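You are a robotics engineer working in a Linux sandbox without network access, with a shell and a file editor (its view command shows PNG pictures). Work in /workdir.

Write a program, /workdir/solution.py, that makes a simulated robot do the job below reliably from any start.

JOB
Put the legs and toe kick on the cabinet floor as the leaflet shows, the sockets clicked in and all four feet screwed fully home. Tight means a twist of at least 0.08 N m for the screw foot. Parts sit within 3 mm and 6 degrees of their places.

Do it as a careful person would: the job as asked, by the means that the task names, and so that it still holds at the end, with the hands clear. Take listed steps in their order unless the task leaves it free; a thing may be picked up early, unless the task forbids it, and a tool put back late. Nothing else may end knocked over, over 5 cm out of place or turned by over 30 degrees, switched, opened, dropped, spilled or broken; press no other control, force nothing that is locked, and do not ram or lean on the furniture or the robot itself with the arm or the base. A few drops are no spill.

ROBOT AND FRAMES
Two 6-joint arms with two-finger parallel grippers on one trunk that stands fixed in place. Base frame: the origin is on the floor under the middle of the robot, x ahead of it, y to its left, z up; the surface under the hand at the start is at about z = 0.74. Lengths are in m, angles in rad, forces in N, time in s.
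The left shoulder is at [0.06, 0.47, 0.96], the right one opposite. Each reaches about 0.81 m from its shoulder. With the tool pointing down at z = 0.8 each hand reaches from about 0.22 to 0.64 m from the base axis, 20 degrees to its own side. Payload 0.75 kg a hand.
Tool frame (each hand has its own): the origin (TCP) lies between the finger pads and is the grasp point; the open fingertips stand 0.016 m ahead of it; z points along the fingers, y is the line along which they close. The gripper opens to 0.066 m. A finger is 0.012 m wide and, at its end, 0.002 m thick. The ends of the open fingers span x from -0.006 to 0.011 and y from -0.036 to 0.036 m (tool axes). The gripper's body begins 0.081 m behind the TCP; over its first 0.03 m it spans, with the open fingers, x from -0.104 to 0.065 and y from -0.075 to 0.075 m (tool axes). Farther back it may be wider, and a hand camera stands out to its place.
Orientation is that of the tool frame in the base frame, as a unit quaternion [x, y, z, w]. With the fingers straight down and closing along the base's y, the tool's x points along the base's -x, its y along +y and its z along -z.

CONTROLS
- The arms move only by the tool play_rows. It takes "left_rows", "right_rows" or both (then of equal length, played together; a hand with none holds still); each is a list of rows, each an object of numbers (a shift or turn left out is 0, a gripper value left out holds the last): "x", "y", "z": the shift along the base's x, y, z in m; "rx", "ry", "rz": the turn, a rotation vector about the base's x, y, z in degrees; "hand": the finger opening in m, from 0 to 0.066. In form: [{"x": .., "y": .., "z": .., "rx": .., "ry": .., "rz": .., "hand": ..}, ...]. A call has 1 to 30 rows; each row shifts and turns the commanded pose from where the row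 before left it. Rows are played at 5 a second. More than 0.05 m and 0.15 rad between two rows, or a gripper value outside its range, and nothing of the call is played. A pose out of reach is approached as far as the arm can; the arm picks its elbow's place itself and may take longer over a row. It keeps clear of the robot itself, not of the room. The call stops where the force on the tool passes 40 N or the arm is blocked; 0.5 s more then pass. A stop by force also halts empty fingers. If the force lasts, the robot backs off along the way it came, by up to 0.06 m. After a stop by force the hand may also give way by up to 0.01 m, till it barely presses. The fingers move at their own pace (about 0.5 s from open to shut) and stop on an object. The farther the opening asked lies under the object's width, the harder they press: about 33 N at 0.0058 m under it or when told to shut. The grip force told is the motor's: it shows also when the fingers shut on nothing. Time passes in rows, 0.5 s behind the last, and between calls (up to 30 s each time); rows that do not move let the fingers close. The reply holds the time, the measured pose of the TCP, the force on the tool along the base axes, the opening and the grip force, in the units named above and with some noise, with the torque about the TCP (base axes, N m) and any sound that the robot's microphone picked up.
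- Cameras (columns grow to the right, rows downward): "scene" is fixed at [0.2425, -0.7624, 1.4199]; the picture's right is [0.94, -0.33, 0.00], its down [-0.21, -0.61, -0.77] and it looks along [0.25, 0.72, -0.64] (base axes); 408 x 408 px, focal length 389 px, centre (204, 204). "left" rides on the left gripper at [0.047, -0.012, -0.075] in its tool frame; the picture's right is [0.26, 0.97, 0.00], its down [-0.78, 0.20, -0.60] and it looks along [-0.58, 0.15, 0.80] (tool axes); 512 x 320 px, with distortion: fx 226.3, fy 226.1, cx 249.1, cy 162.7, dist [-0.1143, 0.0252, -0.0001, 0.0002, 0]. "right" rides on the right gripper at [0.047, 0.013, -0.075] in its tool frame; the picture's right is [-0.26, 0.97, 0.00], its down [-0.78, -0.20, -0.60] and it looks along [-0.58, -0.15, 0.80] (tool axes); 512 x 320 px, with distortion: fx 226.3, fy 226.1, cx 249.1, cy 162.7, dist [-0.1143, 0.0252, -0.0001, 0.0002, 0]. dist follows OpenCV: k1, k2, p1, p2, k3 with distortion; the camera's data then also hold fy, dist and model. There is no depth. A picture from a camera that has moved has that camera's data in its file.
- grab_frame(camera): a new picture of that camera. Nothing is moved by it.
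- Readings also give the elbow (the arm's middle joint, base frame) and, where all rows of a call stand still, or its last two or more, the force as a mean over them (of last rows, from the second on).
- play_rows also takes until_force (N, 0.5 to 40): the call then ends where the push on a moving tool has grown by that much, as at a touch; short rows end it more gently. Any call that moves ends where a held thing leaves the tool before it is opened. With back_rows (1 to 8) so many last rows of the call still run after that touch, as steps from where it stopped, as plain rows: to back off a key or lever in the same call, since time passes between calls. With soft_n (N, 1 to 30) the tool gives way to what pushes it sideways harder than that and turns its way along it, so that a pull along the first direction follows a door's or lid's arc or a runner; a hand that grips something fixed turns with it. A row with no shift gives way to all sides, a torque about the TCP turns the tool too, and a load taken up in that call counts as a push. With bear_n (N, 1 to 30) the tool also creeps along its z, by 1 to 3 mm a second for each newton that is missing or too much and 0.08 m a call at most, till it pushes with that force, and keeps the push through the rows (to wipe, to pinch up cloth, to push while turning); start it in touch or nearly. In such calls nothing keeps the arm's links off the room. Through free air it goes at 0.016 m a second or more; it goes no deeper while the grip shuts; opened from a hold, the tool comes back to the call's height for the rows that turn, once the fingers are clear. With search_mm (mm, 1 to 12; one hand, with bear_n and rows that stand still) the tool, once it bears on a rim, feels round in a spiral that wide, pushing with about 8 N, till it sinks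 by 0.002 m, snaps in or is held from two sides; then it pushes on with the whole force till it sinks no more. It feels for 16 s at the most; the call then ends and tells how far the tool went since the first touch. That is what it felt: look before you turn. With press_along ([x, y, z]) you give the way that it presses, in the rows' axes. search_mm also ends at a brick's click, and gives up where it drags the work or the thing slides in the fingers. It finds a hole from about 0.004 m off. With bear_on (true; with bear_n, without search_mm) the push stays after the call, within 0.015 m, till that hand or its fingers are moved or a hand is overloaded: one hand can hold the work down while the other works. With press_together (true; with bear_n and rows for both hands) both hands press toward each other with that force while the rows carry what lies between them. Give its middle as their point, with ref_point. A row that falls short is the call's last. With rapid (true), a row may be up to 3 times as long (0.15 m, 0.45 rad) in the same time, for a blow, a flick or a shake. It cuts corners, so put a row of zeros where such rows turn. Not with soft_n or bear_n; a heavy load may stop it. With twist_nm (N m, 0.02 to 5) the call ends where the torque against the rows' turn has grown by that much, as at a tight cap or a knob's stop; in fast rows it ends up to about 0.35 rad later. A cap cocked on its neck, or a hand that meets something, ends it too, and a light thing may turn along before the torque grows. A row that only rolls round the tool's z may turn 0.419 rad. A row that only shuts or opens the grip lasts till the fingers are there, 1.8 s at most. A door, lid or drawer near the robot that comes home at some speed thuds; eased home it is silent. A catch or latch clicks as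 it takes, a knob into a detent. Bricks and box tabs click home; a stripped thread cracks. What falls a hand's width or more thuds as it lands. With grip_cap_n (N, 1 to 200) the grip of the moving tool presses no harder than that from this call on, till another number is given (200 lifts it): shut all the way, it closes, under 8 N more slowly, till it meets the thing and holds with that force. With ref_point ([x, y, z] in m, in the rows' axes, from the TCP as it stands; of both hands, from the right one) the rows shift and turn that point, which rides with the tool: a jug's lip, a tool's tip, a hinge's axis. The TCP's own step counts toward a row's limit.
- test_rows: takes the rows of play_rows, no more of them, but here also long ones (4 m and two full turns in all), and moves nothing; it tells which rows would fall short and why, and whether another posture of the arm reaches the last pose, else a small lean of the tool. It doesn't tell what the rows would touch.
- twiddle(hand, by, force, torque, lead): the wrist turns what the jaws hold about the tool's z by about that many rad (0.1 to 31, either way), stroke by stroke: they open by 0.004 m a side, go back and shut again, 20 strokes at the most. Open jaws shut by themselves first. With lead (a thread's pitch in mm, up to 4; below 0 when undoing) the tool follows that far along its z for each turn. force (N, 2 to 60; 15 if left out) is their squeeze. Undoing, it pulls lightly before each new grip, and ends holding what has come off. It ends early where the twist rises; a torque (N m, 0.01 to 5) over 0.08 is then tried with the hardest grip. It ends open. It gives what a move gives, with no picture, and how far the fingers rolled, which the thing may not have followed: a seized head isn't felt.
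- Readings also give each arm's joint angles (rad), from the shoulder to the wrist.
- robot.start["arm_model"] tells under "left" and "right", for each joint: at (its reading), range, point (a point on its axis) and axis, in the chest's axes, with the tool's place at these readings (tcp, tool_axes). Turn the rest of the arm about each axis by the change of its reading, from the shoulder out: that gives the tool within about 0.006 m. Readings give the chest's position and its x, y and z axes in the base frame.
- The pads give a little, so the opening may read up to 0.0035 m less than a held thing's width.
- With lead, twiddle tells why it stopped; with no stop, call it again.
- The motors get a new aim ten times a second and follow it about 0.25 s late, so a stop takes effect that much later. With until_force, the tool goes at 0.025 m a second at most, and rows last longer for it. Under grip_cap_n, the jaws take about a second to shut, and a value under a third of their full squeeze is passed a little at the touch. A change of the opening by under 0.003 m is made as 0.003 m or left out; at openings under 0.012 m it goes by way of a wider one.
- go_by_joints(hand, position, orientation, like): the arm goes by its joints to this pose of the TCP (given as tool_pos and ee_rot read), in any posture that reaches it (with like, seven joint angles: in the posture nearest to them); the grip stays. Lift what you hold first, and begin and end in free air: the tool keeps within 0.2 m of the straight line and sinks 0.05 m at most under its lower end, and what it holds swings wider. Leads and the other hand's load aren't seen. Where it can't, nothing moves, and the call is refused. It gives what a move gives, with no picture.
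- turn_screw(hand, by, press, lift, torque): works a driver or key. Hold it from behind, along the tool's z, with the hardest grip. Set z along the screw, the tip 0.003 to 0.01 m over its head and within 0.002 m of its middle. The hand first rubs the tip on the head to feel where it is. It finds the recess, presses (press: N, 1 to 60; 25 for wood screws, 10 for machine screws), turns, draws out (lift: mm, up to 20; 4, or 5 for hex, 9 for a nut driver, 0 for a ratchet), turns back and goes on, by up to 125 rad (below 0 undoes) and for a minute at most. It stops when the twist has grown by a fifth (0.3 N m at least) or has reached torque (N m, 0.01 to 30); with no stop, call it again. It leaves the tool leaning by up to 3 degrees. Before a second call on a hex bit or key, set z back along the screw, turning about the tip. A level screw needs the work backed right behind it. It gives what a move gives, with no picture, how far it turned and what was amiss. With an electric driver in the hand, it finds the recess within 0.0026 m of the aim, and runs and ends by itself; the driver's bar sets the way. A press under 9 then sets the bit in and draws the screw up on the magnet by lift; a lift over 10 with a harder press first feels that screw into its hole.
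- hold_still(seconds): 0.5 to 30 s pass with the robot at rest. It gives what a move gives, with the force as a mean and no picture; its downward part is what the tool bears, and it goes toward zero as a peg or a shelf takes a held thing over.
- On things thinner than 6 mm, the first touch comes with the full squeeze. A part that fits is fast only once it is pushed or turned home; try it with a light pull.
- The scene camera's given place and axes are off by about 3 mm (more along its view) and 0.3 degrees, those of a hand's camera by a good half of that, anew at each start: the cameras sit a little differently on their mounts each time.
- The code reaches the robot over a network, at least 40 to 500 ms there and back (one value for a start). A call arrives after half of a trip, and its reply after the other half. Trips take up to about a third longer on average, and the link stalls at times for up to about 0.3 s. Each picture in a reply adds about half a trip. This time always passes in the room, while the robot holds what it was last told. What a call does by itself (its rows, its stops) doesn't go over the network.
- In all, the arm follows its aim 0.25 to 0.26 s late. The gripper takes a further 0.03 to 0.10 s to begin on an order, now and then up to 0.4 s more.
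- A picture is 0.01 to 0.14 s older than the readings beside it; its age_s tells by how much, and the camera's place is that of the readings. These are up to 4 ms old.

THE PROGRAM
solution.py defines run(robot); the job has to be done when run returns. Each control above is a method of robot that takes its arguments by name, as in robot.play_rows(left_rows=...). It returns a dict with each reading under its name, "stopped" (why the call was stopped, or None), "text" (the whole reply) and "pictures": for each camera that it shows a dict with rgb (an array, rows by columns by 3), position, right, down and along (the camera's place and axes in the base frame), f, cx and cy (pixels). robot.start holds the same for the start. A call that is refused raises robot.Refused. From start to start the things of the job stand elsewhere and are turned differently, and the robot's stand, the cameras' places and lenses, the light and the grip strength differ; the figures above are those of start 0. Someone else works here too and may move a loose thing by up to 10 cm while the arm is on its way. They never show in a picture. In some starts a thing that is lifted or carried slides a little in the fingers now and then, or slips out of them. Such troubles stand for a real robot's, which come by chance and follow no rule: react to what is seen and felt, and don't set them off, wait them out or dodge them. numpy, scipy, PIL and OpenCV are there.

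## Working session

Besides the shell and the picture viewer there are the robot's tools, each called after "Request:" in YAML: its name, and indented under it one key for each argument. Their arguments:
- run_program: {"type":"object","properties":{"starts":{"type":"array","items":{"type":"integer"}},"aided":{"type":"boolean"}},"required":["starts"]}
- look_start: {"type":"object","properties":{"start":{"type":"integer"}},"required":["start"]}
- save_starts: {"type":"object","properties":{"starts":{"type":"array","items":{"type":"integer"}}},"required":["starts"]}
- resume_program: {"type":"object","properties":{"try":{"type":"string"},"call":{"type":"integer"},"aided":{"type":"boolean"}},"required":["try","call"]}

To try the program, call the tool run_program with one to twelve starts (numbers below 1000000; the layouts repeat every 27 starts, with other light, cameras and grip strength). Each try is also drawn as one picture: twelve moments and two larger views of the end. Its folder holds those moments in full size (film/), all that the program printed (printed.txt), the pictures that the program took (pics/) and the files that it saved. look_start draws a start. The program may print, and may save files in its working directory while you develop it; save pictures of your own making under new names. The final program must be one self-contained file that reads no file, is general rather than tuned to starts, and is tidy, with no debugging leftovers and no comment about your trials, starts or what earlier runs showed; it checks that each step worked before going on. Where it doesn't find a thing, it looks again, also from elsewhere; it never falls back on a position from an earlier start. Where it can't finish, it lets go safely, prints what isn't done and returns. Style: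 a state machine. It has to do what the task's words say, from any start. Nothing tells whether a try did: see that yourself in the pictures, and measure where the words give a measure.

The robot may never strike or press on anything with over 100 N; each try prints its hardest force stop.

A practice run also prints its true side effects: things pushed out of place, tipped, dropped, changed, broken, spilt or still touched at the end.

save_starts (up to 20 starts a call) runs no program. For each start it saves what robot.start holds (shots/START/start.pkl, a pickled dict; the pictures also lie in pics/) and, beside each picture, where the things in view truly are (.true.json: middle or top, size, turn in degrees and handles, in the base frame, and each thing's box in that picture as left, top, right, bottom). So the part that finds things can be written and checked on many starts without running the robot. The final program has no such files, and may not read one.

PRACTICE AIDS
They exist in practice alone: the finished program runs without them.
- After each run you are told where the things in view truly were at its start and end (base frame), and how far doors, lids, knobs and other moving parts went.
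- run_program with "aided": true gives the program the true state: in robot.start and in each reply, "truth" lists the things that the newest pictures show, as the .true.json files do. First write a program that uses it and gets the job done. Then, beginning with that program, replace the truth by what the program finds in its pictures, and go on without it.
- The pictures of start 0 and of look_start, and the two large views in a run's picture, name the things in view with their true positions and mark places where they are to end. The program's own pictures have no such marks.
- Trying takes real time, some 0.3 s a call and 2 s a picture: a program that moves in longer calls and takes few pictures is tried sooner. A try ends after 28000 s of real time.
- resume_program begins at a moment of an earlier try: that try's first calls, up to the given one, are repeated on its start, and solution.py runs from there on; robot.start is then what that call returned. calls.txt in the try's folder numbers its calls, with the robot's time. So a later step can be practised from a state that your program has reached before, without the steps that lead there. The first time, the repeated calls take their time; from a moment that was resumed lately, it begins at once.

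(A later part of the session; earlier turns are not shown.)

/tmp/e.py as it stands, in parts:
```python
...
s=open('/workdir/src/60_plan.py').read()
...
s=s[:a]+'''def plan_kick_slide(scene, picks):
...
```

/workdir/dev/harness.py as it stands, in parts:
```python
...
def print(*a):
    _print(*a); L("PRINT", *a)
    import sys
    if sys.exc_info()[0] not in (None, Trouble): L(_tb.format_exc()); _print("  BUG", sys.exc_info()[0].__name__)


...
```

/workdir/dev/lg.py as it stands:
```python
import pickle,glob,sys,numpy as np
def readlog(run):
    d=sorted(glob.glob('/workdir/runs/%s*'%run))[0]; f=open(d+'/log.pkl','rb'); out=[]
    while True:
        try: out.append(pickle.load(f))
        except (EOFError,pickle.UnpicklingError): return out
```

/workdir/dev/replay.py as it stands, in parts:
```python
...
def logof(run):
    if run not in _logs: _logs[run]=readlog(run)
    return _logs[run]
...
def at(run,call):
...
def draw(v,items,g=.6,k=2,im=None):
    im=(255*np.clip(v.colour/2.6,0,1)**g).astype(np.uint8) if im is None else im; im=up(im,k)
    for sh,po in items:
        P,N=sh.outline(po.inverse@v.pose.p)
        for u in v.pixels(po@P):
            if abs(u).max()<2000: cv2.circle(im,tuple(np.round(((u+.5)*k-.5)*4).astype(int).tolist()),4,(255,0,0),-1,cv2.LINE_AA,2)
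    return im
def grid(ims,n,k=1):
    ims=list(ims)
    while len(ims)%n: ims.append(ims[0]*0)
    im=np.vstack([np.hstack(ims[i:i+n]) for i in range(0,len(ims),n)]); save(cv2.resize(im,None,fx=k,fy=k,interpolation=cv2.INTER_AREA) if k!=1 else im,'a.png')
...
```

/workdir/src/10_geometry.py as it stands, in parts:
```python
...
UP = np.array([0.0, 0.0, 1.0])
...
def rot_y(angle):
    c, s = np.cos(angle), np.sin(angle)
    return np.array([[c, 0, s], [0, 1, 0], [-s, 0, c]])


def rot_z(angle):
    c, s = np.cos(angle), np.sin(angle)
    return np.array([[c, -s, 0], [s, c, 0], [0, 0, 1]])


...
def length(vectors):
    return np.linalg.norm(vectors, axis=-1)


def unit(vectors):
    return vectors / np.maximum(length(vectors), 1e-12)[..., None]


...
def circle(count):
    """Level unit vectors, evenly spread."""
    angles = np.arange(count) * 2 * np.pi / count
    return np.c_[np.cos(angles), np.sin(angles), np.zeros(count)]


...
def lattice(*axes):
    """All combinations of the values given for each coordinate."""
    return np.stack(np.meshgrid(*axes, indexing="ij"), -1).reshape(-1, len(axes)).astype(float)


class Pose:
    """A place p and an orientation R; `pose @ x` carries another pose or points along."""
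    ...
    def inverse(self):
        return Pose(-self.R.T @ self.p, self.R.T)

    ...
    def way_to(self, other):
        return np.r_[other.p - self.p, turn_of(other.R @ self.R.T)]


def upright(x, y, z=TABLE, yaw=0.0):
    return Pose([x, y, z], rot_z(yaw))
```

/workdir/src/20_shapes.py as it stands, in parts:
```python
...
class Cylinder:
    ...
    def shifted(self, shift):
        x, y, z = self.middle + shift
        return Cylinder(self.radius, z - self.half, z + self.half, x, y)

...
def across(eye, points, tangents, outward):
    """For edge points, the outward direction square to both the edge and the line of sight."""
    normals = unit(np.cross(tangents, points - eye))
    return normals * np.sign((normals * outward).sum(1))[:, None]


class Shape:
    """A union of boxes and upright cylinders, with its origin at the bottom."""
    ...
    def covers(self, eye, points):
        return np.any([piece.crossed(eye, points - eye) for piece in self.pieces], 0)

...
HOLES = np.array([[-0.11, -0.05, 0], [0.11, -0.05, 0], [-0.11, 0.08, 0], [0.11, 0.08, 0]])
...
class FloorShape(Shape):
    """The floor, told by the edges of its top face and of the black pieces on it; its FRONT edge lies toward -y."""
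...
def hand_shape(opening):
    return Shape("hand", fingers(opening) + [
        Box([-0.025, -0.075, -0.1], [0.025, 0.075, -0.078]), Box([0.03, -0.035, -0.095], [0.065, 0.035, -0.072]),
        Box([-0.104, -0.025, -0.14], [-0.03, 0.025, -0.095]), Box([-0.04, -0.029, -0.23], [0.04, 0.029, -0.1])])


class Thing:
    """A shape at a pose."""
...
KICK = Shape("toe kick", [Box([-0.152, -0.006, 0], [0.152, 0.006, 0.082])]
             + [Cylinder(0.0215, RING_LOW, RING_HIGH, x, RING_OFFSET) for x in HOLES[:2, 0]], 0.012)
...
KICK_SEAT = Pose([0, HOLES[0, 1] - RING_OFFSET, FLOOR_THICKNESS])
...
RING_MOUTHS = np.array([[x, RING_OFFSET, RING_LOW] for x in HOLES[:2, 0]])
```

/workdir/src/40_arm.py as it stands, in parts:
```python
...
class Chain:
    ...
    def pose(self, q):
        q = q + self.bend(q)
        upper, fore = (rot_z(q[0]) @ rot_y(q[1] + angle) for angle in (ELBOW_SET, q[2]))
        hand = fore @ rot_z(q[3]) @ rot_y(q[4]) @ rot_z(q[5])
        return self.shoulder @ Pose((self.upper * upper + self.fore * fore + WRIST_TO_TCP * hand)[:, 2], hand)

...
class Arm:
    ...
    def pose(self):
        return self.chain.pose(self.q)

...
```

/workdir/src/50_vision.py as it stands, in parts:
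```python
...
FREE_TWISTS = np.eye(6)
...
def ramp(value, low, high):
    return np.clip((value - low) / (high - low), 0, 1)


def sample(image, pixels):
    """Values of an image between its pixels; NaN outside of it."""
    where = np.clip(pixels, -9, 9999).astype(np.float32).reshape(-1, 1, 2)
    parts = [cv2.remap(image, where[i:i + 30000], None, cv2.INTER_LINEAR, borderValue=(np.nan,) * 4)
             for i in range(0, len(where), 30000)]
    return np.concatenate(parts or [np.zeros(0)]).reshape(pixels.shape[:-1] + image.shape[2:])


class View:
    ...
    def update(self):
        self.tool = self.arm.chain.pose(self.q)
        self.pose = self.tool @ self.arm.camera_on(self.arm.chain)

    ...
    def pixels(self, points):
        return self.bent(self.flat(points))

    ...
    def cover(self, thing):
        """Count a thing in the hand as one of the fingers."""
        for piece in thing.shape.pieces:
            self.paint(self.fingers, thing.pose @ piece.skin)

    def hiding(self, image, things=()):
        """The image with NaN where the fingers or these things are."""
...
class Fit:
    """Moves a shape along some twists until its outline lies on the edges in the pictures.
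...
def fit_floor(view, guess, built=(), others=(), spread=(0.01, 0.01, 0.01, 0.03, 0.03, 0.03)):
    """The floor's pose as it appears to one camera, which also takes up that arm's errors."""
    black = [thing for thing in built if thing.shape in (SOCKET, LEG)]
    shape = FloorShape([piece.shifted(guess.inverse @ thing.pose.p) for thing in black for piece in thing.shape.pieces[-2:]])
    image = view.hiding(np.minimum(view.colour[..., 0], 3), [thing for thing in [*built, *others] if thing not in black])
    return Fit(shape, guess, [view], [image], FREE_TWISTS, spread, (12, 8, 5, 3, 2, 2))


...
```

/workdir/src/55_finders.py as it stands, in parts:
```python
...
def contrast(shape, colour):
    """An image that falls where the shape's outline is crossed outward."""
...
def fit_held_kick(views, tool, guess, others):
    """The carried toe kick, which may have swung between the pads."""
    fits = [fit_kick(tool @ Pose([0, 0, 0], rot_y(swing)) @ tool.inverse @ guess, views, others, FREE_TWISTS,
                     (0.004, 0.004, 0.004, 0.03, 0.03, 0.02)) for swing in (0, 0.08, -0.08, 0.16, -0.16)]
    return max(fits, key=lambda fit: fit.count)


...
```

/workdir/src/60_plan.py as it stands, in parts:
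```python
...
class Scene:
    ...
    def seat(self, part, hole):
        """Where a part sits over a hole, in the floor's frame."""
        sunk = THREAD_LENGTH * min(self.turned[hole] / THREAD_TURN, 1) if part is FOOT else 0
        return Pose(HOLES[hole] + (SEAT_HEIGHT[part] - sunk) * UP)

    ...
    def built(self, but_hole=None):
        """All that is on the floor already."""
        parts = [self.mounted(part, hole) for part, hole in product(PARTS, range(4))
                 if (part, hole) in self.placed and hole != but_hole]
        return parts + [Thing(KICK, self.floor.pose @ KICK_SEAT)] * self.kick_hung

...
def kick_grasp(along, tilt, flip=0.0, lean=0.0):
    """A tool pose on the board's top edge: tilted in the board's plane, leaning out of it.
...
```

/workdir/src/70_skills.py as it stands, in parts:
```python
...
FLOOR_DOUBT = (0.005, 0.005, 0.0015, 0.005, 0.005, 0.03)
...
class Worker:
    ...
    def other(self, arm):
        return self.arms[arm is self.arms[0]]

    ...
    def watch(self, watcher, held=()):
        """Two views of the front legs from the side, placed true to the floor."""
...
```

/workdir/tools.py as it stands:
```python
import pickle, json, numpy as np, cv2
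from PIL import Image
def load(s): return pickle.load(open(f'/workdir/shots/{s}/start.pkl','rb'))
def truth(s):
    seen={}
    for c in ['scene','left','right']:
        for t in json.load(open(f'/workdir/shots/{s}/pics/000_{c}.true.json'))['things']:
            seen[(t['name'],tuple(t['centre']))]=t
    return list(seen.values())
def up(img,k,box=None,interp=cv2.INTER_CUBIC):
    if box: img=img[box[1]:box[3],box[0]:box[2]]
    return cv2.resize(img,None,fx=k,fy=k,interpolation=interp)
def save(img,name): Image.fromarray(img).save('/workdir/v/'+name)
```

```bash
cd /workdir && cat > dev/watcheval.py <<'E'
exec(open('/workdir/dev/replay.py').read())
W=pickle.load(open('/tmp/watch.pkl','rb'))
def truth_kick(T):
    kk=[t for t in T if t['name']=='toe kick'][0]; f=[t for t in T if t['name']=='cabinet floor'][0]
    F=upright(*f['centre'][:2],yaw=np.radians(f['yaw']))
    legs=[np.array(t['centre']) for t in T if t['name']=='cabinet leg']
    if len(legs)==4:
        L=[min(legs,key=lambda p:length(p[:2]-h[:2])) for h in F@HOLES]; d=L[1]-L[0]+L[3]-L[2]; yaw=np.arctan2(d[1],d[0])
        F=upright(*(np.mean(L,0)-rot_z(yaw)@HOLES.mean(0))[:2],yaw=yaw)
    return (F@KICK_SEAT).inverse@np.array(kk['centre'])-[0,.026,.041], kk['yaw']-np.degrees(F.yaw), kk['tilt']
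def case(run,kind,cs):
    vs=[]
    for c in cs:
        job,v=at(run,c); vs.append(v)
    sc=job.scene; w=job.arms[vs[0].arm.name=='right']; arm=job.other(w); kick=None
    for v in vs: v.arm=w; v.cover(Thing(hand_shape(KICK.grip_width), arm.pose))
    if kind=='held':
        n0=[c[0] for c in pickle.load(open('/workdir/runs/%s/ck.pkl'%run,'rb')) if c[0]<cs[0]][-1]
        r=[r for name,n,k,r in logof(run)[1:] if n>n0 and name=='play_rows' and r[arm.name+'_opening']<.013][0]
        tool=Pose(r[arm.name+'_tool_pos'],Rotation.from_quat(r[arm.name+'_ee_rot']).as_matrix())
        g=min([kick_grasp(0,t,f) for t in np.radians(np.arange(-40,41,10)) for f in (0,np.pi)],key=lambda g:length((sc.kick.pose@g).way_to(tool)[3:]))
        kick=Thing(KICK,arm.pose@g.inverse); sc.kick=None
    return job,arm,vs,kick
def place(job,vs,kick,old=False):
    sc=job.scene; fs=[]
    for v in vs:
        v.update(); held=[kick] if kick else []
        fl=fit_floor(v,sc.floor.pose,*(((),sc.built()+sc.loose+held) if old else (sc.built(),sc.loose+held)),FLOOR_DOUBT); v.pose=sc.floor.pose@fl.pose.inverse@v.pose; fs.append(fl)
    return fs
def cases(kind,step=1):
    seen={}
    for run,k,cs in W:
        if k==kind:
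            seen[run]=seen.get(run,0)+1
            if run=='040_start2' and seen[run]%4!=1 and kind=='held': continue
            yield (run,cs)+case(run,k,cs)
E
cat > /tmp/b.py <<'E'
exec(open('/workdir/dev/watcheval.py').read())
E0,E1=[],[]
for run,cs,job,arm,vs,kick in cases('held'):
    sc=job.scene; seat=sc.floor.pose@KICK_SEAT; t,ty,tt=truth_kick(vs[1].truth); s=''
    for old,E in ((True,E0),(False,E1)):
        fs=place(job,vs,kick,old); fit=fit_held_kick(vs,arm.pose,kick.pose,sc.built()); p=seat.inverse@fit.pose
        e=np.r_[(p@[0,.026,.041]-[0,.026,.041]-t)*1e3,np.degrees(p.yaw)-ty,np.degrees(p.lean)-tt]; E.append(e)
        s+=' | fl %.2f %.2f k %.2f %s'%(fs[0].share,fs[1].share,fit.share,e)
    print(run[4:],cs[1],'z%.0f'%(t[2]*1e3),s)
for E in (E0,E1): print(np.mean(E,0),np.std(E,0),np.max(np.abs(E),0))
E
time python /tmp/b.py
```

```text
start10 417 z80  | fl 0.95 0.99 k 0.88 [0.1 0.3 1.1 0.4 0.1] | fl 0.97 0.97 k 0.88 [0.8 0.3 2.  0.5 0.3]
start10 427 z45  | fl 0.97 0.92 k 0.93 [-0.4 -0.9  2.2  0.2 -0.3] | fl 0.97 0.94 k 0.94 [ 0.3 -1.   2.7  0.3 -0.1]
start10 437 z28  | fl 0.91 0.98 k 0.85 [ 0.2  0.4  0.7  0.1 -0.7] | fl 0.95 0.95 k 0.84 [ 0.7  0.1  1.3  0.3 -0.3]
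start11 385 z76  | fl 0.97 0.92 k 0.79 [-1.   1.2  0.9 -0.   0.6] | fl 0.98 0.94 k 0.84 [-1.3  1.1  1.9 -0.1  0.6]
start11 394 z46  | fl 0.99 0.94 k 0.89 [-0.2 -0.7  2.2 -0.1 -0.1] | fl 0.98 0.98 k 0.90 [-0.3 -0.9  3.2  0.  -0.2]
start11 403 z27  | fl 0.96 1.00 k 0.85 [-0.8  1.6  3.  -0.8  0.1] | fl 0.97 0.97 k 0.86 [-1.6  1.5  3.9 -0.7  0.3]
start12 379 z79  | fl 0.99 0.97 k 0.91 [-0.5 -0.1  0.9 -0.6 -0.3] | fl 0.97 0.97 k 0.92 [-0.8  0.1  1.8 -0.7 -0.1]
start12 389 z44  | fl 0.99 0.97 k 0.86 [ 0.8 -0.3  1.4 -0.5  0.1] | fl 0.98 0.97 k 0.88 [ 0.6 -0.5  2.1 -0.4  0.1]
start12 396 z42  | fl 0.97 0.99 k 0.94 [-0.3  1.4  0.7 -0.4  0.2] | fl 0.94 0.97 k 0.94 [-0.7  1.4  1.4 -0.4  0.3]
start12 405 z41  | fl 0.99 0.97 k 0.87 [ 0.9 -0.4  1.3  0.4 -0.3] | fl 0.98 0.97 k 0.87 [ 0.8 -0.6  2.1  0.5 -0.1]
start12 416 z35  | fl 0.98 0.99 k 0.89 [ 0.3 -0.2  0.1 -0.  -0.2] | fl 0.96 0.98 k 0.87 [-0.3 -0.4  1.  -0.1  0.1]
start12 427 z26  | fl 0.99 0.99 k 0.88 [ 1.5 -0.9  1.7 -0.1  0.6] | fl 0.99 0.98 k 0.84 [ 0.8 -1.2  2.8 -0.1  0.8]
start13 386 z80  | fl 0.97 0.99 k 0.86 [-0.1  1.2  1.3  0.   0.3] | fl 0.99 0.97 k 0.88 [ 0.5  0.9  2.2 -0.   0.5]
start13 397 z45  | fl 0.98 0.97 k 0.92 [ 0.1 -0.6  2.   0.   0.2] | fl 0.98 0.97 k 0.94 [ 0.4 -0.9  2.5  0.   0.5]
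start13 406 z33  | fl 0.98 0.99 k 0.84 [-0.5  0.8  1.3 -0.6 -0.8] | fl 0.99 0.97 k 0.82 [ 0.5  0.7  1.8 -0.5 -0.1]
start13 419 z28  | fl 1.00 0.99 k 0.86 [-1.5 -0.9  0.8  0.1 -0.1] | fl 0.99 0.99 k 0.85 [-0.7 -1.2  1.3  0.2  0.2]
start14 390 z78  | fl 0.99 0.98 k 0.88 [-0.3  0.2  1.7 -0.2  0.5] | fl 0.98 0.99 k 0.88 [-0.8  0.4  2.6 -0.3  0.8]
start14 401 z44  | fl 1.00 0.99 k 0.91 [ 0.8 -0.9  1.8 -0.   0.3] | fl 0.99 0.98 k 0.93 [ 0.2 -1.1  2.4  0.   0.5]
start14 410 z35  | fl 0.99 0.98 k 0.89 [ 0.3  0.4  0.4  0.6 -0.4] | fl 0.99 0.98 k 0.90 [-0.2  0.1  1.3  0.7 -0.1]
start14 422 z30  | fl 0.98 0.99 k 0.87 [ 1.6 -1.6  2.9 -0.1  0.3] | fl 1.00 0.99 k 0.88 [ 1.2 -1.7  3.4 -0.1  0.7]
start2 422 z77  | fl 0.93 0.92 k 0.70 [-0.2  2.3  1.  -0.   0.8] | fl 0.95 0.94 k 0.89 [-0.7  0.6  2.1 -0.2  0.7]
start2 460 z35  | fl 0.94 0.98 k 0.78 [-6.2  0.3  2.7  0.1  0.1] | fl 0.97 0.95 k 0.80 [-6.5  0.2  3.1  0.3  0.1]
start2 522 z48  | fl 0.98 0.93 k 0.84 [ 2.7 -0.3  1.   0.4  0.4] | fl 0.96 0.95 k 0.82 [ 1.7 -0.2  1.6  0.3  0.5]
start2 624 z46  | fl 0.95 0.91 k 0.73 [12.4  0.8 -0.7  0.5  0.9] | fl 0.97 0.93 k 0.83 [0.3 0.  1.3 0.1 0.5]
start2 726 z78  | fl 0.91 0.91 k 0.80 [8.  0.5 0.4 0.2 1. ] | fl 0.97 0.94 k 0.89 [-0.2 -0.2  2.  -0.2  0.4]
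start2 768 z46  | fl 0.95 0.92 k 0.64 [-0.9  1.4  1.1 -0.2  1.1] | fl 0.96 0.89 k 0.82 [-0.9  0.8  1.8 -0.6  0.8]
start2 806 z40  | fl 0.96 0.98 k 0.72 [-8.1 -0.3  1.8  0.3 -0.2] | fl 0.98 0.95 k 0.72 [-7.5  0.1  2.2  0.6 -0.5]
start2 841 z43  | fl 0.96 0.90 k 0.80 [ 7.7  0.8 -1.3 -0.7  1.7] | fl 0.97 0.97 k 0.77 [12.4  0.  -2.8 -1.5  1.4]
start2 903 z46  | fl 0.96 0.89 k 0.74 [-0.4  0.9  1.4  1.   0.2] | fl 0.98 0.91 k 0.73 [14.1 -1.4 -0.2 -0.7  1.5]
start2 944 z45  | fl 0.96 0.82 k 0.65 [ 9.5 -3.4  2.4  2.   3.7] | fl 0.95 0.86 k 0.70 [ 4.6 -4.3  4.2  1.6  3. ]
start2 979 z45  | fl 0.96 0.79 k 0.42 [-2.4 -9.   7.6 -3.5 29.6] | fl 0.90 0.83 k 0.43 [ 3.3 -5.1  0.4 -4.9 31.3]
start2 1014 z58  | fl 0.97 0.79 k 0.40 [-2.4  2.3 10.5  0.7 16.3] | fl 0.92 0.88 k 0.46 [ 3.4 -5.7  4.   1.4  3.7]
start2 1108 z45  | fl 0.96 0.95 k 0.86 [ 1.6 -0.3  0.3 -0.2 -0.2] | fl 0.96 0.98 k 0.73 [ 0.3 -1.   0.6  0.3 -0.9]
start2 1169 z45  | fl 0.95 0.93 k 0.84 [ 7.1  2.9  1.1 -0.3  1.1] | fl 0.98 0.95 k 0.81 [-2.7  1.5  3.6 -0.3  0.2]
start2 1265 z43  | fl 0.94 0.96 k 0.71 [-5.6  2.4  1.3  0.8  0.3] | fl 0.95 0.96 k 0.81 [-5.5  1.2  2.8  0.2  0. ]
start2 1309 z29  | fl 0.93 0.91 k 0.63 [-6.2  0.4  4.5  0.5  0.9] | fl 0.97 0.90 k 0.69 [-1.9  0.6  4.1  0.5 -0.8]
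start2 1346 z35  | fl 0.97 0.83 k 0.60 [ 7.6  0.4  1.9  0.2 -1.1] | fl 0.97 0.90 k 0.72 [ 1.1  0.9  1.4  0.9 -0.7]
start2 1427 z78  | fl 0.96 0.88 k 0.85 [0.1 0.6 1.5 0.1 0.5] | fl 0.98 0.94 k 0.89 [-0.2  0.3  2.3  0.2  0.6]
start3 372 z74  | fl 0.99 0.95 k 0.81 [ 0.3  1.1  1.8 -0.  -0.1] | fl 0.99 0.91 k 0.83 [ 1.   0.7  3.  -0.   0.1]
start3 382 z50  | fl 0.98 0.99 k 0.79 [ 0.1 -0.1  1.  -0.6 -0. ] | fl 0.97 0.93 k 0.89 [ 1.2 -0.4  2.5 -0.6  0.3]
start3 391 z26  | fl 1.00 0.99 k 0.76 [ 0.1  0.2  2.1 -0.   0.1] | fl 0.97 0.96 k 0.74 [ 1.5  0.   3.8 -0.   0.3]
start6 471 z73  | fl 0.99 0.83 k 0.86 [-0.6 -0.3  0.9 -0.2  0.5] | fl 0.99 0.90 k 0.87 [-1.2  0.1  2.3 -0.4  0.8]
start6 481 z44  | fl 0.97 0.97 k 0.82 [ 0.1 -0.9  2.   0.4 -0.3] | fl 0.98 0.98 k 0.86 [-0.7 -0.9  3.2  0.5 -0.1]
start6 489 z41  | fl 0.99 0.98 k 0.91 [-0.6  1.1  1.3  0.3  0.1] | fl 0.98 0.96 k 0.90 [-1.3  1.2  2.4  0.3  0.3]
start6 500 z28  | fl 0.99 0.98 k 0.87 [ 1.2 -1.6  1.7  0.1  0.4] | fl 0.99 0.98 k 0.87 [ 0.2 -1.6  2.7  0.   0.6]
start7 410 z75  | fl 0.99 0.97 k 0.84 [ 0.   0.6  1.3 -0.2  0.3] | fl 0.96 0.94 k 0.88 [-0.1  0.3  2.3 -0.2  0.5]
start7 420 z46  | fl 0.99 0.99 k 0.82 [ 1.7 -1.4  1.8  0.1  0.1] | fl 0.93 0.95 k 0.82 [ 1.1 -1.8  2.9  0.2  0.1]
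start7 431 z25  | fl 0.99 0.98 k 0.78 [ 1.3  1.3  1.9  0.2 -0.5] | fl 0.95 0.92 k 0.78 [ 0.2  0.7  3.4  0.2 -0.2]
start8 420 z81  | fl 0.98 0.98 k 0.85 [ 1.5  0.4  2.1 -0.1  0.1] | fl 0.95 0.98 k 0.85 [4.1 0.7 2.6 0.2 0. ]
start8 430 z42  | fl 1.00 0.98 k 0.84 [ 3.1  0.4  1.3  0.2 -0.7] | fl 0.98 0.96 k 0.85 [ 3.2 -0.1  1.7  0.3 -0.4]
start8 442 z31  | fl 0.95 0.99 k 0.83 [ 3.7  0.1  1.4 -0.6  0.1] | fl 0.96 0.99 k 0.83 [ 4.2 -0.3  1.6 -0.6  0.5]
start8 453 z38  | fl 0.97 0.97 k 0.88 [ 3.6  0.5  0.6 -0.5 -0.3] | fl 0.99 0.97 k 0.88 [ 3.8 -0.2  1.  -0.5 -0.1]
start8 462 z39  | fl 0.97 0.98 k 0.85 [3.8 0.5 1.6 0.1 0. ] | fl 0.94 0.99 k 0.87 [ 4.1 -0.   1.9  0.1  0.2]
start8 476 z25  | fl 0.99 0.99 k 0.72 [ 3.2 -2.1 -5.8 -0.2  2.4] | fl 0.98 0.99 k 0.75 [ 3.5 -2.6 -5.5 -0.1  2.2]
start8 590 z72  | fl 0.94 1.00 k 0.86 [ 1.5  1.5  1.8 -0.1  0.2] | fl 0.97 0.98 k 0.86 [ 1.6  1.2  2.  -0.1  0.2]
start8 600 z46  | fl 0.94 0.96 k 0.79 [ 2.5 -0.   2.2 -0.5 -0.2] | fl 0.97 0.97 k 0.79 [ 2.6 -0.6  2.5 -0.6 -0. ]
start8 611 z25  | fl 0.96 0.99 k 0.74 [5.2 3.5 1.3 0.5 1.8] | fl 0.98 1.00 k 0.74 [3.7 0.4 3.  0.2 1. ]
start8 641 z75  | fl 0.96 0.94 k 0.83 [ 1.7  0.3  2.2 -0.5  0.6] | fl 0.96 0.98 k 0.83 [ 2.2  0.1  2.5 -0.5  0.7]
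start8 650 z45  | fl 0.94 0.94 k 0.76 [ 6.1  0.2  1.1 -0.4 -0.4] | fl 0.99 0.98 k 0.76 [ 6.  -0.6  1.4 -0.2 -0.2]
start9 364 z74  | fl 0.70 0.88 k 0.91 [ 1.2 -1.6  0.8  0.7  0.4] | fl 0.85 0.92 k 0.93 [ 0.1 -0.8  2.8  0.6  0.7]
start9 375 z46  | fl 0.87 0.82 k 0.77 [-0.2 -0.   1.2  0.1  0.3] | fl 0.93 0.91 k 0.82 [-0.9  0.4  1.7 -0.1  0.2]
start9 385 z32  | fl 0.83 0.81 k 0.74 [-0.2 -1.1  1.7  0.2  0.2] | fl 0.86 0.88 k 0.76 [-0.5 -1.2  2.1  0.1  0.5]
[ 1.1  0.1  1.5 -0.   1. ] [3.5 1.7 1.9 0.6 4.2] [12.4  9.  10.5  3.5 29.6]
[ 0.9 -0.3  2.1 -0.1  0.9] [3.3 1.4 1.5 0.8 4. ] [14.1  5.7  5.5  4.9 31.3]
real	0m27.773s
user	0m26.136s
sys	0m1.727s
```

```bash
cd /workdir && cat > /tmp/b.py <<'E'
exec(open('/workdir/dev/watcheval.py').read())
ims=[]
for run,k,cs in W:
    if (run,cs[1]) in (('040_start2',460),('040_start2',841),('040_start8',650)):
        job,arm,vs,kick=case(run,k,cs); sc=job.scene
        fs=place(job,vs,kick); fit=fit_held_kick(vs,arm.pose,kick.pose,sc.built())
        shape=FloorShape([piece.shifted(sc.floor.pose.inverse @ thing.pose.p) for thing in sc.built() for piece in thing.shape.pieces[-2:]])
        for v in sorted(vs,key=lambda v:v.pose.p[0]): ims.append(draw(v,[(KICK,fit.pose),(shape,sc.floor.pose)],k=3)[:600,300:1100])
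grid(ims,2,.9)
E
python /tmp/b.py
```

```text
(no output)
```

View /workdir/v/a.png

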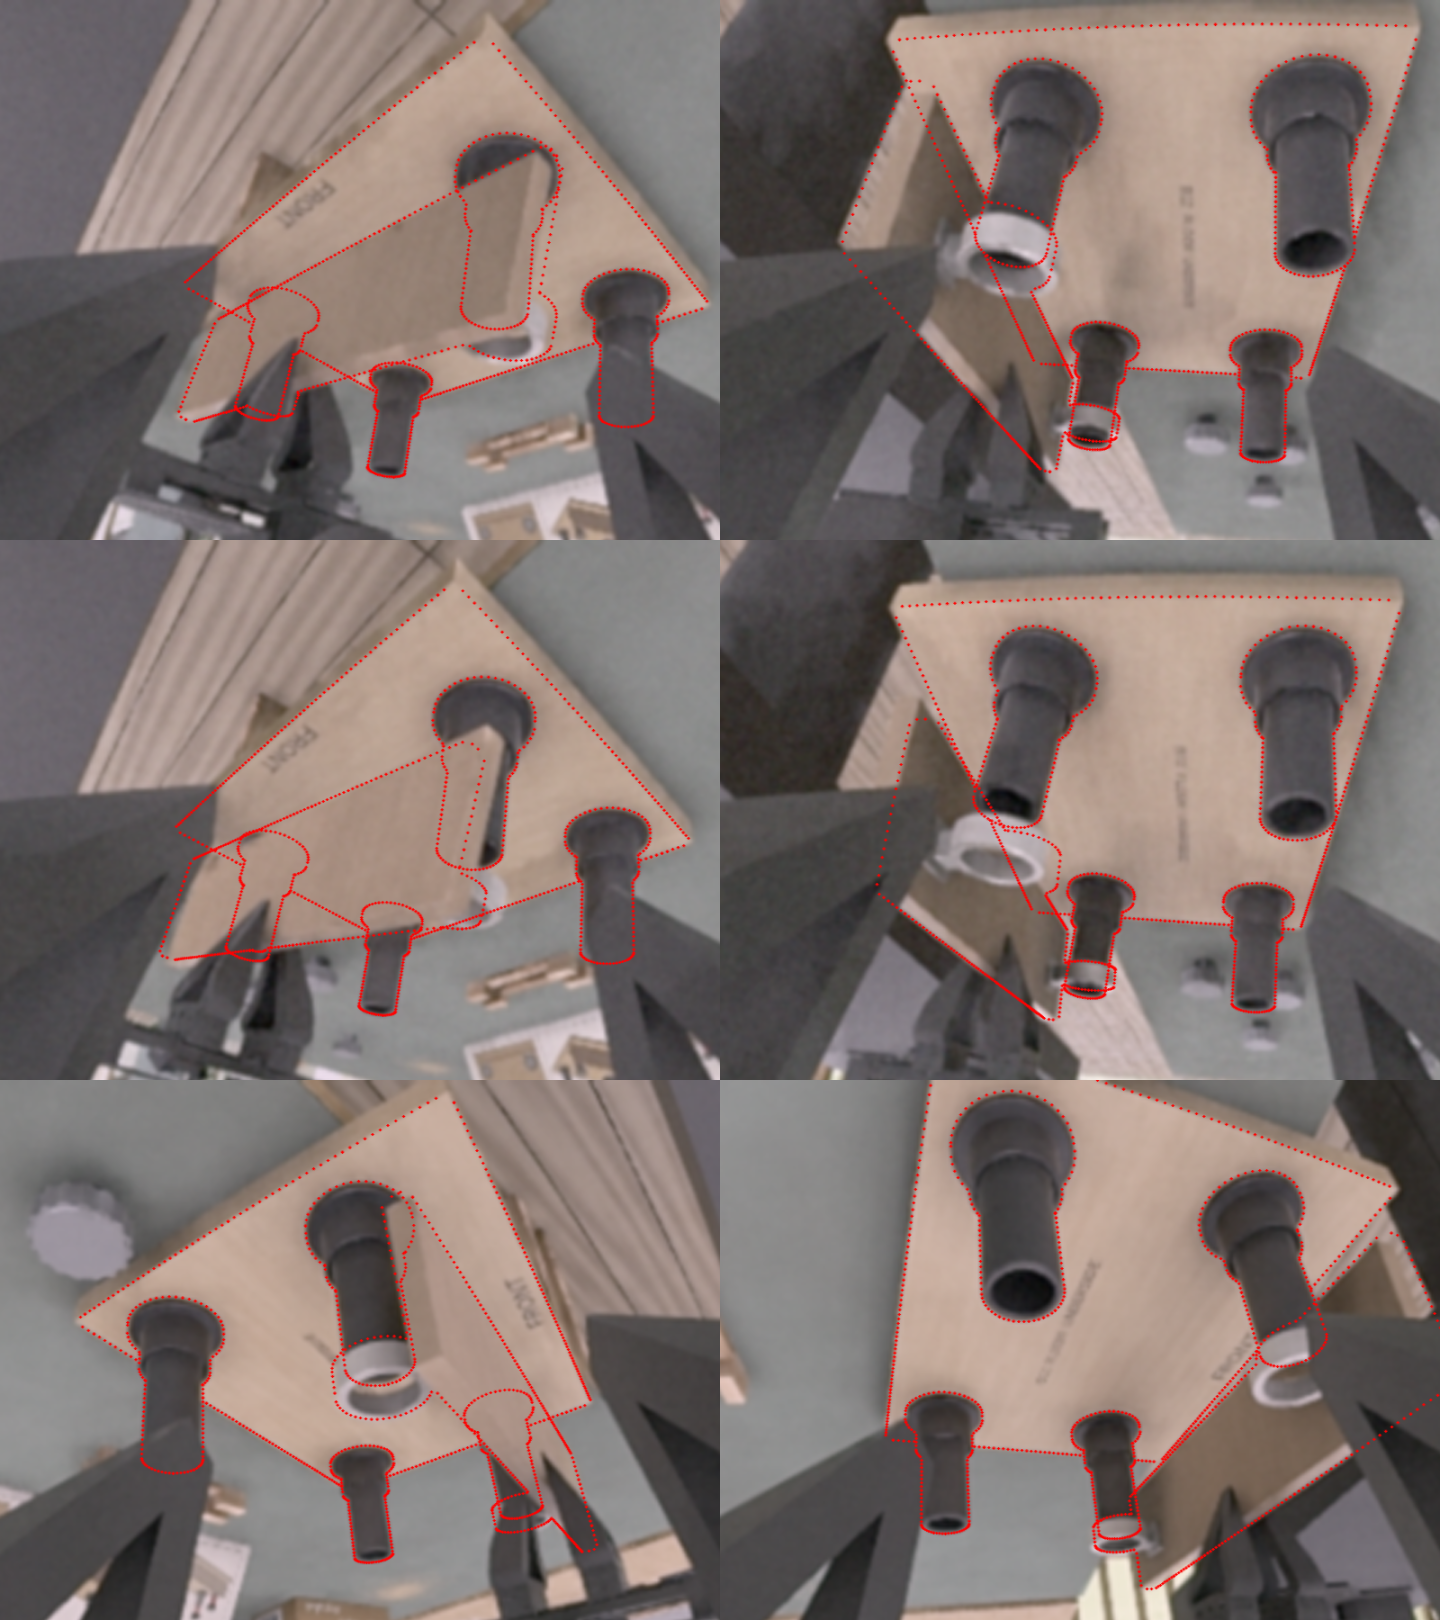

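```bash
cd /workdir && cat > /tmp/b.py <<'E'
exec(open('/workdir/dev/watcheval.py').read())
np.set_printoptions(precision=2)
ims=[];done=set()
def white(c):
    return np.clip(c[...,2],0,1.5)*ramp(c[...,2]/(c[...,0]+.01),.82,.97)
for run,k,cs in W:
    if k=='held' and run not in done:
        done.add(run)
        job,arm,vs,kick=case(run,k,cs); sc=job.scene
        fs=place(job,vs,kick); fit=fit_held_kick(vs,arm.pose,kick.pose,sc.built())
        v=max(vs,key=lambda v:v.pose.p[0]); m=min(fit.pose@RING_MOUTHS,key=lambda m:length(m-v.pose.p)); tw=unit((v.pose.p-m)*[1,1,0])
        f=lambda P:np.nanmedian(sample(v.colour,v.pixels(np.array(P))),0)
        print(run[4:],'top',f(m+.014*UP+.02*circle(16)),'side',f([m+.007*UP+.0215*rot_z(a)@tw for a in (-.5,0,.5)]),'floor',f(sc.floor.pose@lattice([-.03,0,.03],[0,.03],[.018])),'board',f(fit.pose@lattice([-.03,0,.03],[.006],[.03,.05])),'leg',f([sc.floor.pose@(h+.08*UP) for h in HOLES]))
        if len(ims)<12:
            for v in vs: ims.append(np.repeat((white(v.colour)*170).astype(np.uint8)[:220,90:420,None],3,2))
grid(ims,4,1.1)
E
python /tmp/b.py
```

```text
start10 top [0.86 0.75 0.74] side [1.2  1.1  1.13] floor [1.68 1.35 1.21] board [0.7  0.53 0.42] leg [0.28 0.26 0.26]
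start11 top [1.18 1.04 1.07] side [1.46 1.34 1.38] floor [1.79 1.45 1.25] board [0.81 0.63 0.51] leg [0.38 0.35 0.37]
start12 top [1.15 0.98 0.96] side [1.47 1.33 1.37] floor [1.72 1.39 1.2 ] board [0.74 0.56 0.43] leg [0.36 0.32 0.33]
start13 top [0.99 0.89 0.91] side [1.14 1.03 1.02] floor [1.68 1.36 1.2 ] board [0.77 0.57 0.46] leg [0.3  0.27 0.26]
start14 top [0.82 0.69 0.67] side [1.29 1.18 1.18] floor [1.67 1.35 1.19] board [0.71 0.54 0.42] leg [0.33 0.31 0.33]
start2 top [1.47 1.33 1.38] side [1.55 1.43 1.48] floor [1.79 1.45 1.27] board [0.74 0.58 0.48] leg [0.37 0.34 0.37]
start3 top [1.1  0.99 1.  ] side [1.11 1.03 1.03] floor [1.75 1.42 1.25] board [0.67 0.52 0.4 ] leg [0.29 0.25 0.26]
start6 top [0.82 0.67 0.62] side [1.41 1.29 1.32] floor [1.8  1.47 1.29] board [0.75 0.58 0.46] leg [0.42 0.38 0.4 ]
start7 top [1.31 1.16 1.2 ] side [1.53 1.36 1.39] floor [1.75 1.41 1.24] board [0.75 0.6  0.49] leg [0.36 0.33 0.34]
start8 top [1.1  0.96 0.97] side [1.08 0.97 0.96] floor [1.7  1.36 1.18] board [0.72 0.54 0.42] leg [0.3  0.26 0.27]
start9 top [1.17 1.03 1.07] side [1.05 0.95 0.98] floor [1.73 1.39 1.19] board [0.73 0.56 0.45] leg [0.41 0.36 0.38]
```

View /workdir/v/a.png

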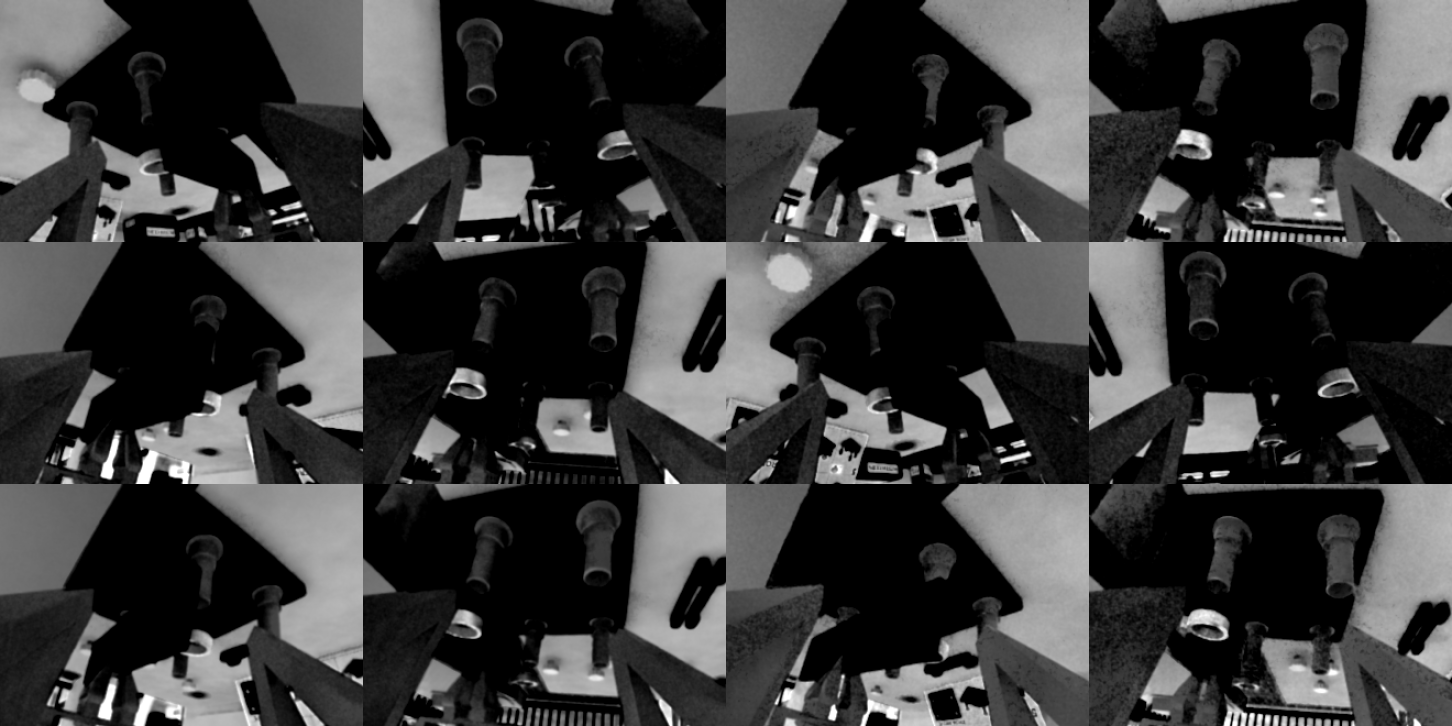

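```bash
cd /workdir && cat > /tmp/b.py <<'E'
exec(open('/workdir/dev/watcheval.py').read())
C=[]
for run,cs,job,arm,vs,kick in cases('held'):
    t=truth_kick(vs[1].truth)
    if t[2]>9: continue
    place(job,vs,kick); C.append((run,cs,job,arm,vs,kick,t))
def box_edges(b,eye,creases):
    eye, axes, found = eye - b.middle, np.eye(3), []
    for along, first, second in product(range(3), (-1, 1), (-1, 1)):
        i, j = (along + 1) % 3, (along + 2) % 3
        n=int(first * eye[i] > b.half[i]) + int(second * eye[j] > b.half[j])
        if n==1 or (creases and n==2):
            out = first * axes[i] + second * axes[j]
            steps = np.arange(0.003 - b.half[along], b.half[along] - 0.002, 0.004)[:, None]
            edge = out * b.half + steps * axes[along]
            found.append((edge, 0 * edge + axes[along], 0 * edge + out + (n==2)*.5*axes[i]))
    points, tangents, outward = map(np.vstack, zip(*found))
    return points + b.middle, tangents, outward
RINGS=Shape('r',KICK.pieces[1:]); BOARD=Shape('b',KICK.pieces[:1])
class Bd:
    ribs=0;height=.082
    def __init__(s,cr): s.cr=cr
    def outline(s,eye):
        p,t,o=box_edges(KICK.pieces[0],eye,s.cr); n=across(eye,p,t,o); f=~RINGS.covers(eye,p); return p[f],n[f]
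class Rg:
    ribs=0;height=.082
    def outline(s,eye):
        p,n=RINGS.outline(eye); f=~BOARD.covers(eye,p+.001*n)|(eye[1]>0); f&=p[:,1]>.02; return p[f],n[f]
class Fit2(Fit):
    def measure(s,shape,views,images,reach):
        r=[Fit.measure(s,sh,views,im,reach) for sh,im in zip(shape,images)]
        return tuple(np.concatenate(x) for x in zip(*r))
def variant(cr,maskboard,kr,starts,reaches=(8,5,3,2,2)):
    def f(views,tool,guess,others):
        ims=[[v.hiding(contrast(KICK,v.colour),others if maskboard else ()) for v in views],[v.hiding(3*(v.colour[...,2]-kr*v.colour[...,0])) for v in views]]
        fits=[Fit2([Bd(cr),Rg()],tool @ Pose([sl, 0, 0], rot_y(swing)) @ tool.inverse @ guess,views,ims,FREE_TWISTS,(0.004, 0.004, 0.004, 0.03, 0.03, 0.02),reaches) for swing in (0, 0.08, -0.08, 0.16, -0.16) for sl in starts]
        return max(fits,key=lambda fit:fit.count)
    return f
def ev(name,f,show=False):
    E=[];S=[]
    for run,cs,job,arm,vs,kick,(t,ty,tt) in C:
        sc=job.scene; seat=sc.floor.pose@KICK_SEAT
        fit=f(vs,arm.pose,kick.pose,sc.built()); p=seat.inverse@fit.pose
        e=np.r_[(p@[0,.026,.041]-[0,.026,.041]-t)*1e3,np.degrees(p.yaw)-ty,np.degrees(p.lean)-tt]; E.append(e); S.append(fit.share)
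        if show and (abs(e-[0,0,2,0,0])>2).any(): print('   ',run,cs,e,'%.2f'%fit.share)
    print(name,'mean',np.mean(E,0),'sd',np.std(E,0),'max',np.max(np.abs(E),0),'share %.2f min %.2f'%(np.mean(S),min(S)),flush=True)
ev('old',fit_held_kick)
ev('rings',variant(False,True,.72,(0,)))
ev('rings+cr',variant(True,True,.72,(0,)),True)
ev('rings+cr nomask',variant(True,False,.72,(0,)))
ev('rings+cr .55',variant(True,True,.55,(0,)))
ev('rings+cr 3 starts',variant(True,True,.72,(0,.007,-.007)),True)
E
time python /tmp/b.py
```

```text
old mean [ 0.9 -0.3  2.1 -0.1  0.9] sd [3.3 1.4 1.5 0.8 4. ] max [14.1  5.7  5.5  4.9 31.3] share 0.82 min 0.43
rings mean [ 0.3 -0.1  2.5 -0.1  1.1] sd [2.  1.2 0.9 0.6 4.4] max [12.3  6.3  5.9  2.8 31.5] share 0.81 min 0.33
    040_start2 (519, 522) [ 2.8 -0.5  1.6  0.4  1. ] 0.83
    040_start2 (941, 944) [11.5 -0.5  4.6  2.4  0.8] 0.47
    040_start2 (976, 979) [-3.9 -0.3  8.5  0.3 32.5] 0.41
    040_start2 (1011, 1014) [ 4.2 -8.   4.3  0.1  2.9] 0.34
    040_start2 (1166, 1169) [-2.8  1.2  3.6 -0.5  0.7] 0.81
rings+cr mean [ 0.1 -0.1  2.3  0.   0.9] sd [1.9 1.3 1.1 0.5 4.1] max [11.5  8.   8.5  2.4 32.5] share 0.82 min 0.34
rings+cr nomask mean [-0.  -0.   2.4 -0.   1. ] sd [1.2 0.8 1.2 0.4 4.5] max [ 7.4  2.1  8.3  1.7 32.8] share 0.82 min 0.37
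rings+cr .55 mean [ 0.4 -0.   2.3  0.   0.9] sd [2.5 1.  1.2 0.5 4.1] max [14.3  4.2  8.2  2.3 32.6] share 0.81 min 0.36
    040_start2 (519, 522) [ 3.  -0.5  1.5  0.4  1. ] 0.84
    040_start2 (941, 944) [ 6.8 -3.4  3.2  0.8  2.1] 0.61
    040_start2 (976, 979) [-3.9 -0.3  8.5  0.3 32.5] 0.41
    040_start2 (1011, 1014) [12.3  0.7  4.9 -2.7 12.3] 0.33
    040_start2 (1166, 1169) [-2.8  1.2  3.6 -0.5  0.7] 0.81
rings+cr 3 starts mean [ 0.2  0.   2.3 -0.1  1. ] sd [2.1 0.9 1.1 0.5 4.3] max [12.3  3.4  8.5  2.7 32.5] share 0.82 min 0.33
real	0m51.780s
user	0m50.318s
sys	0m1.576s
```

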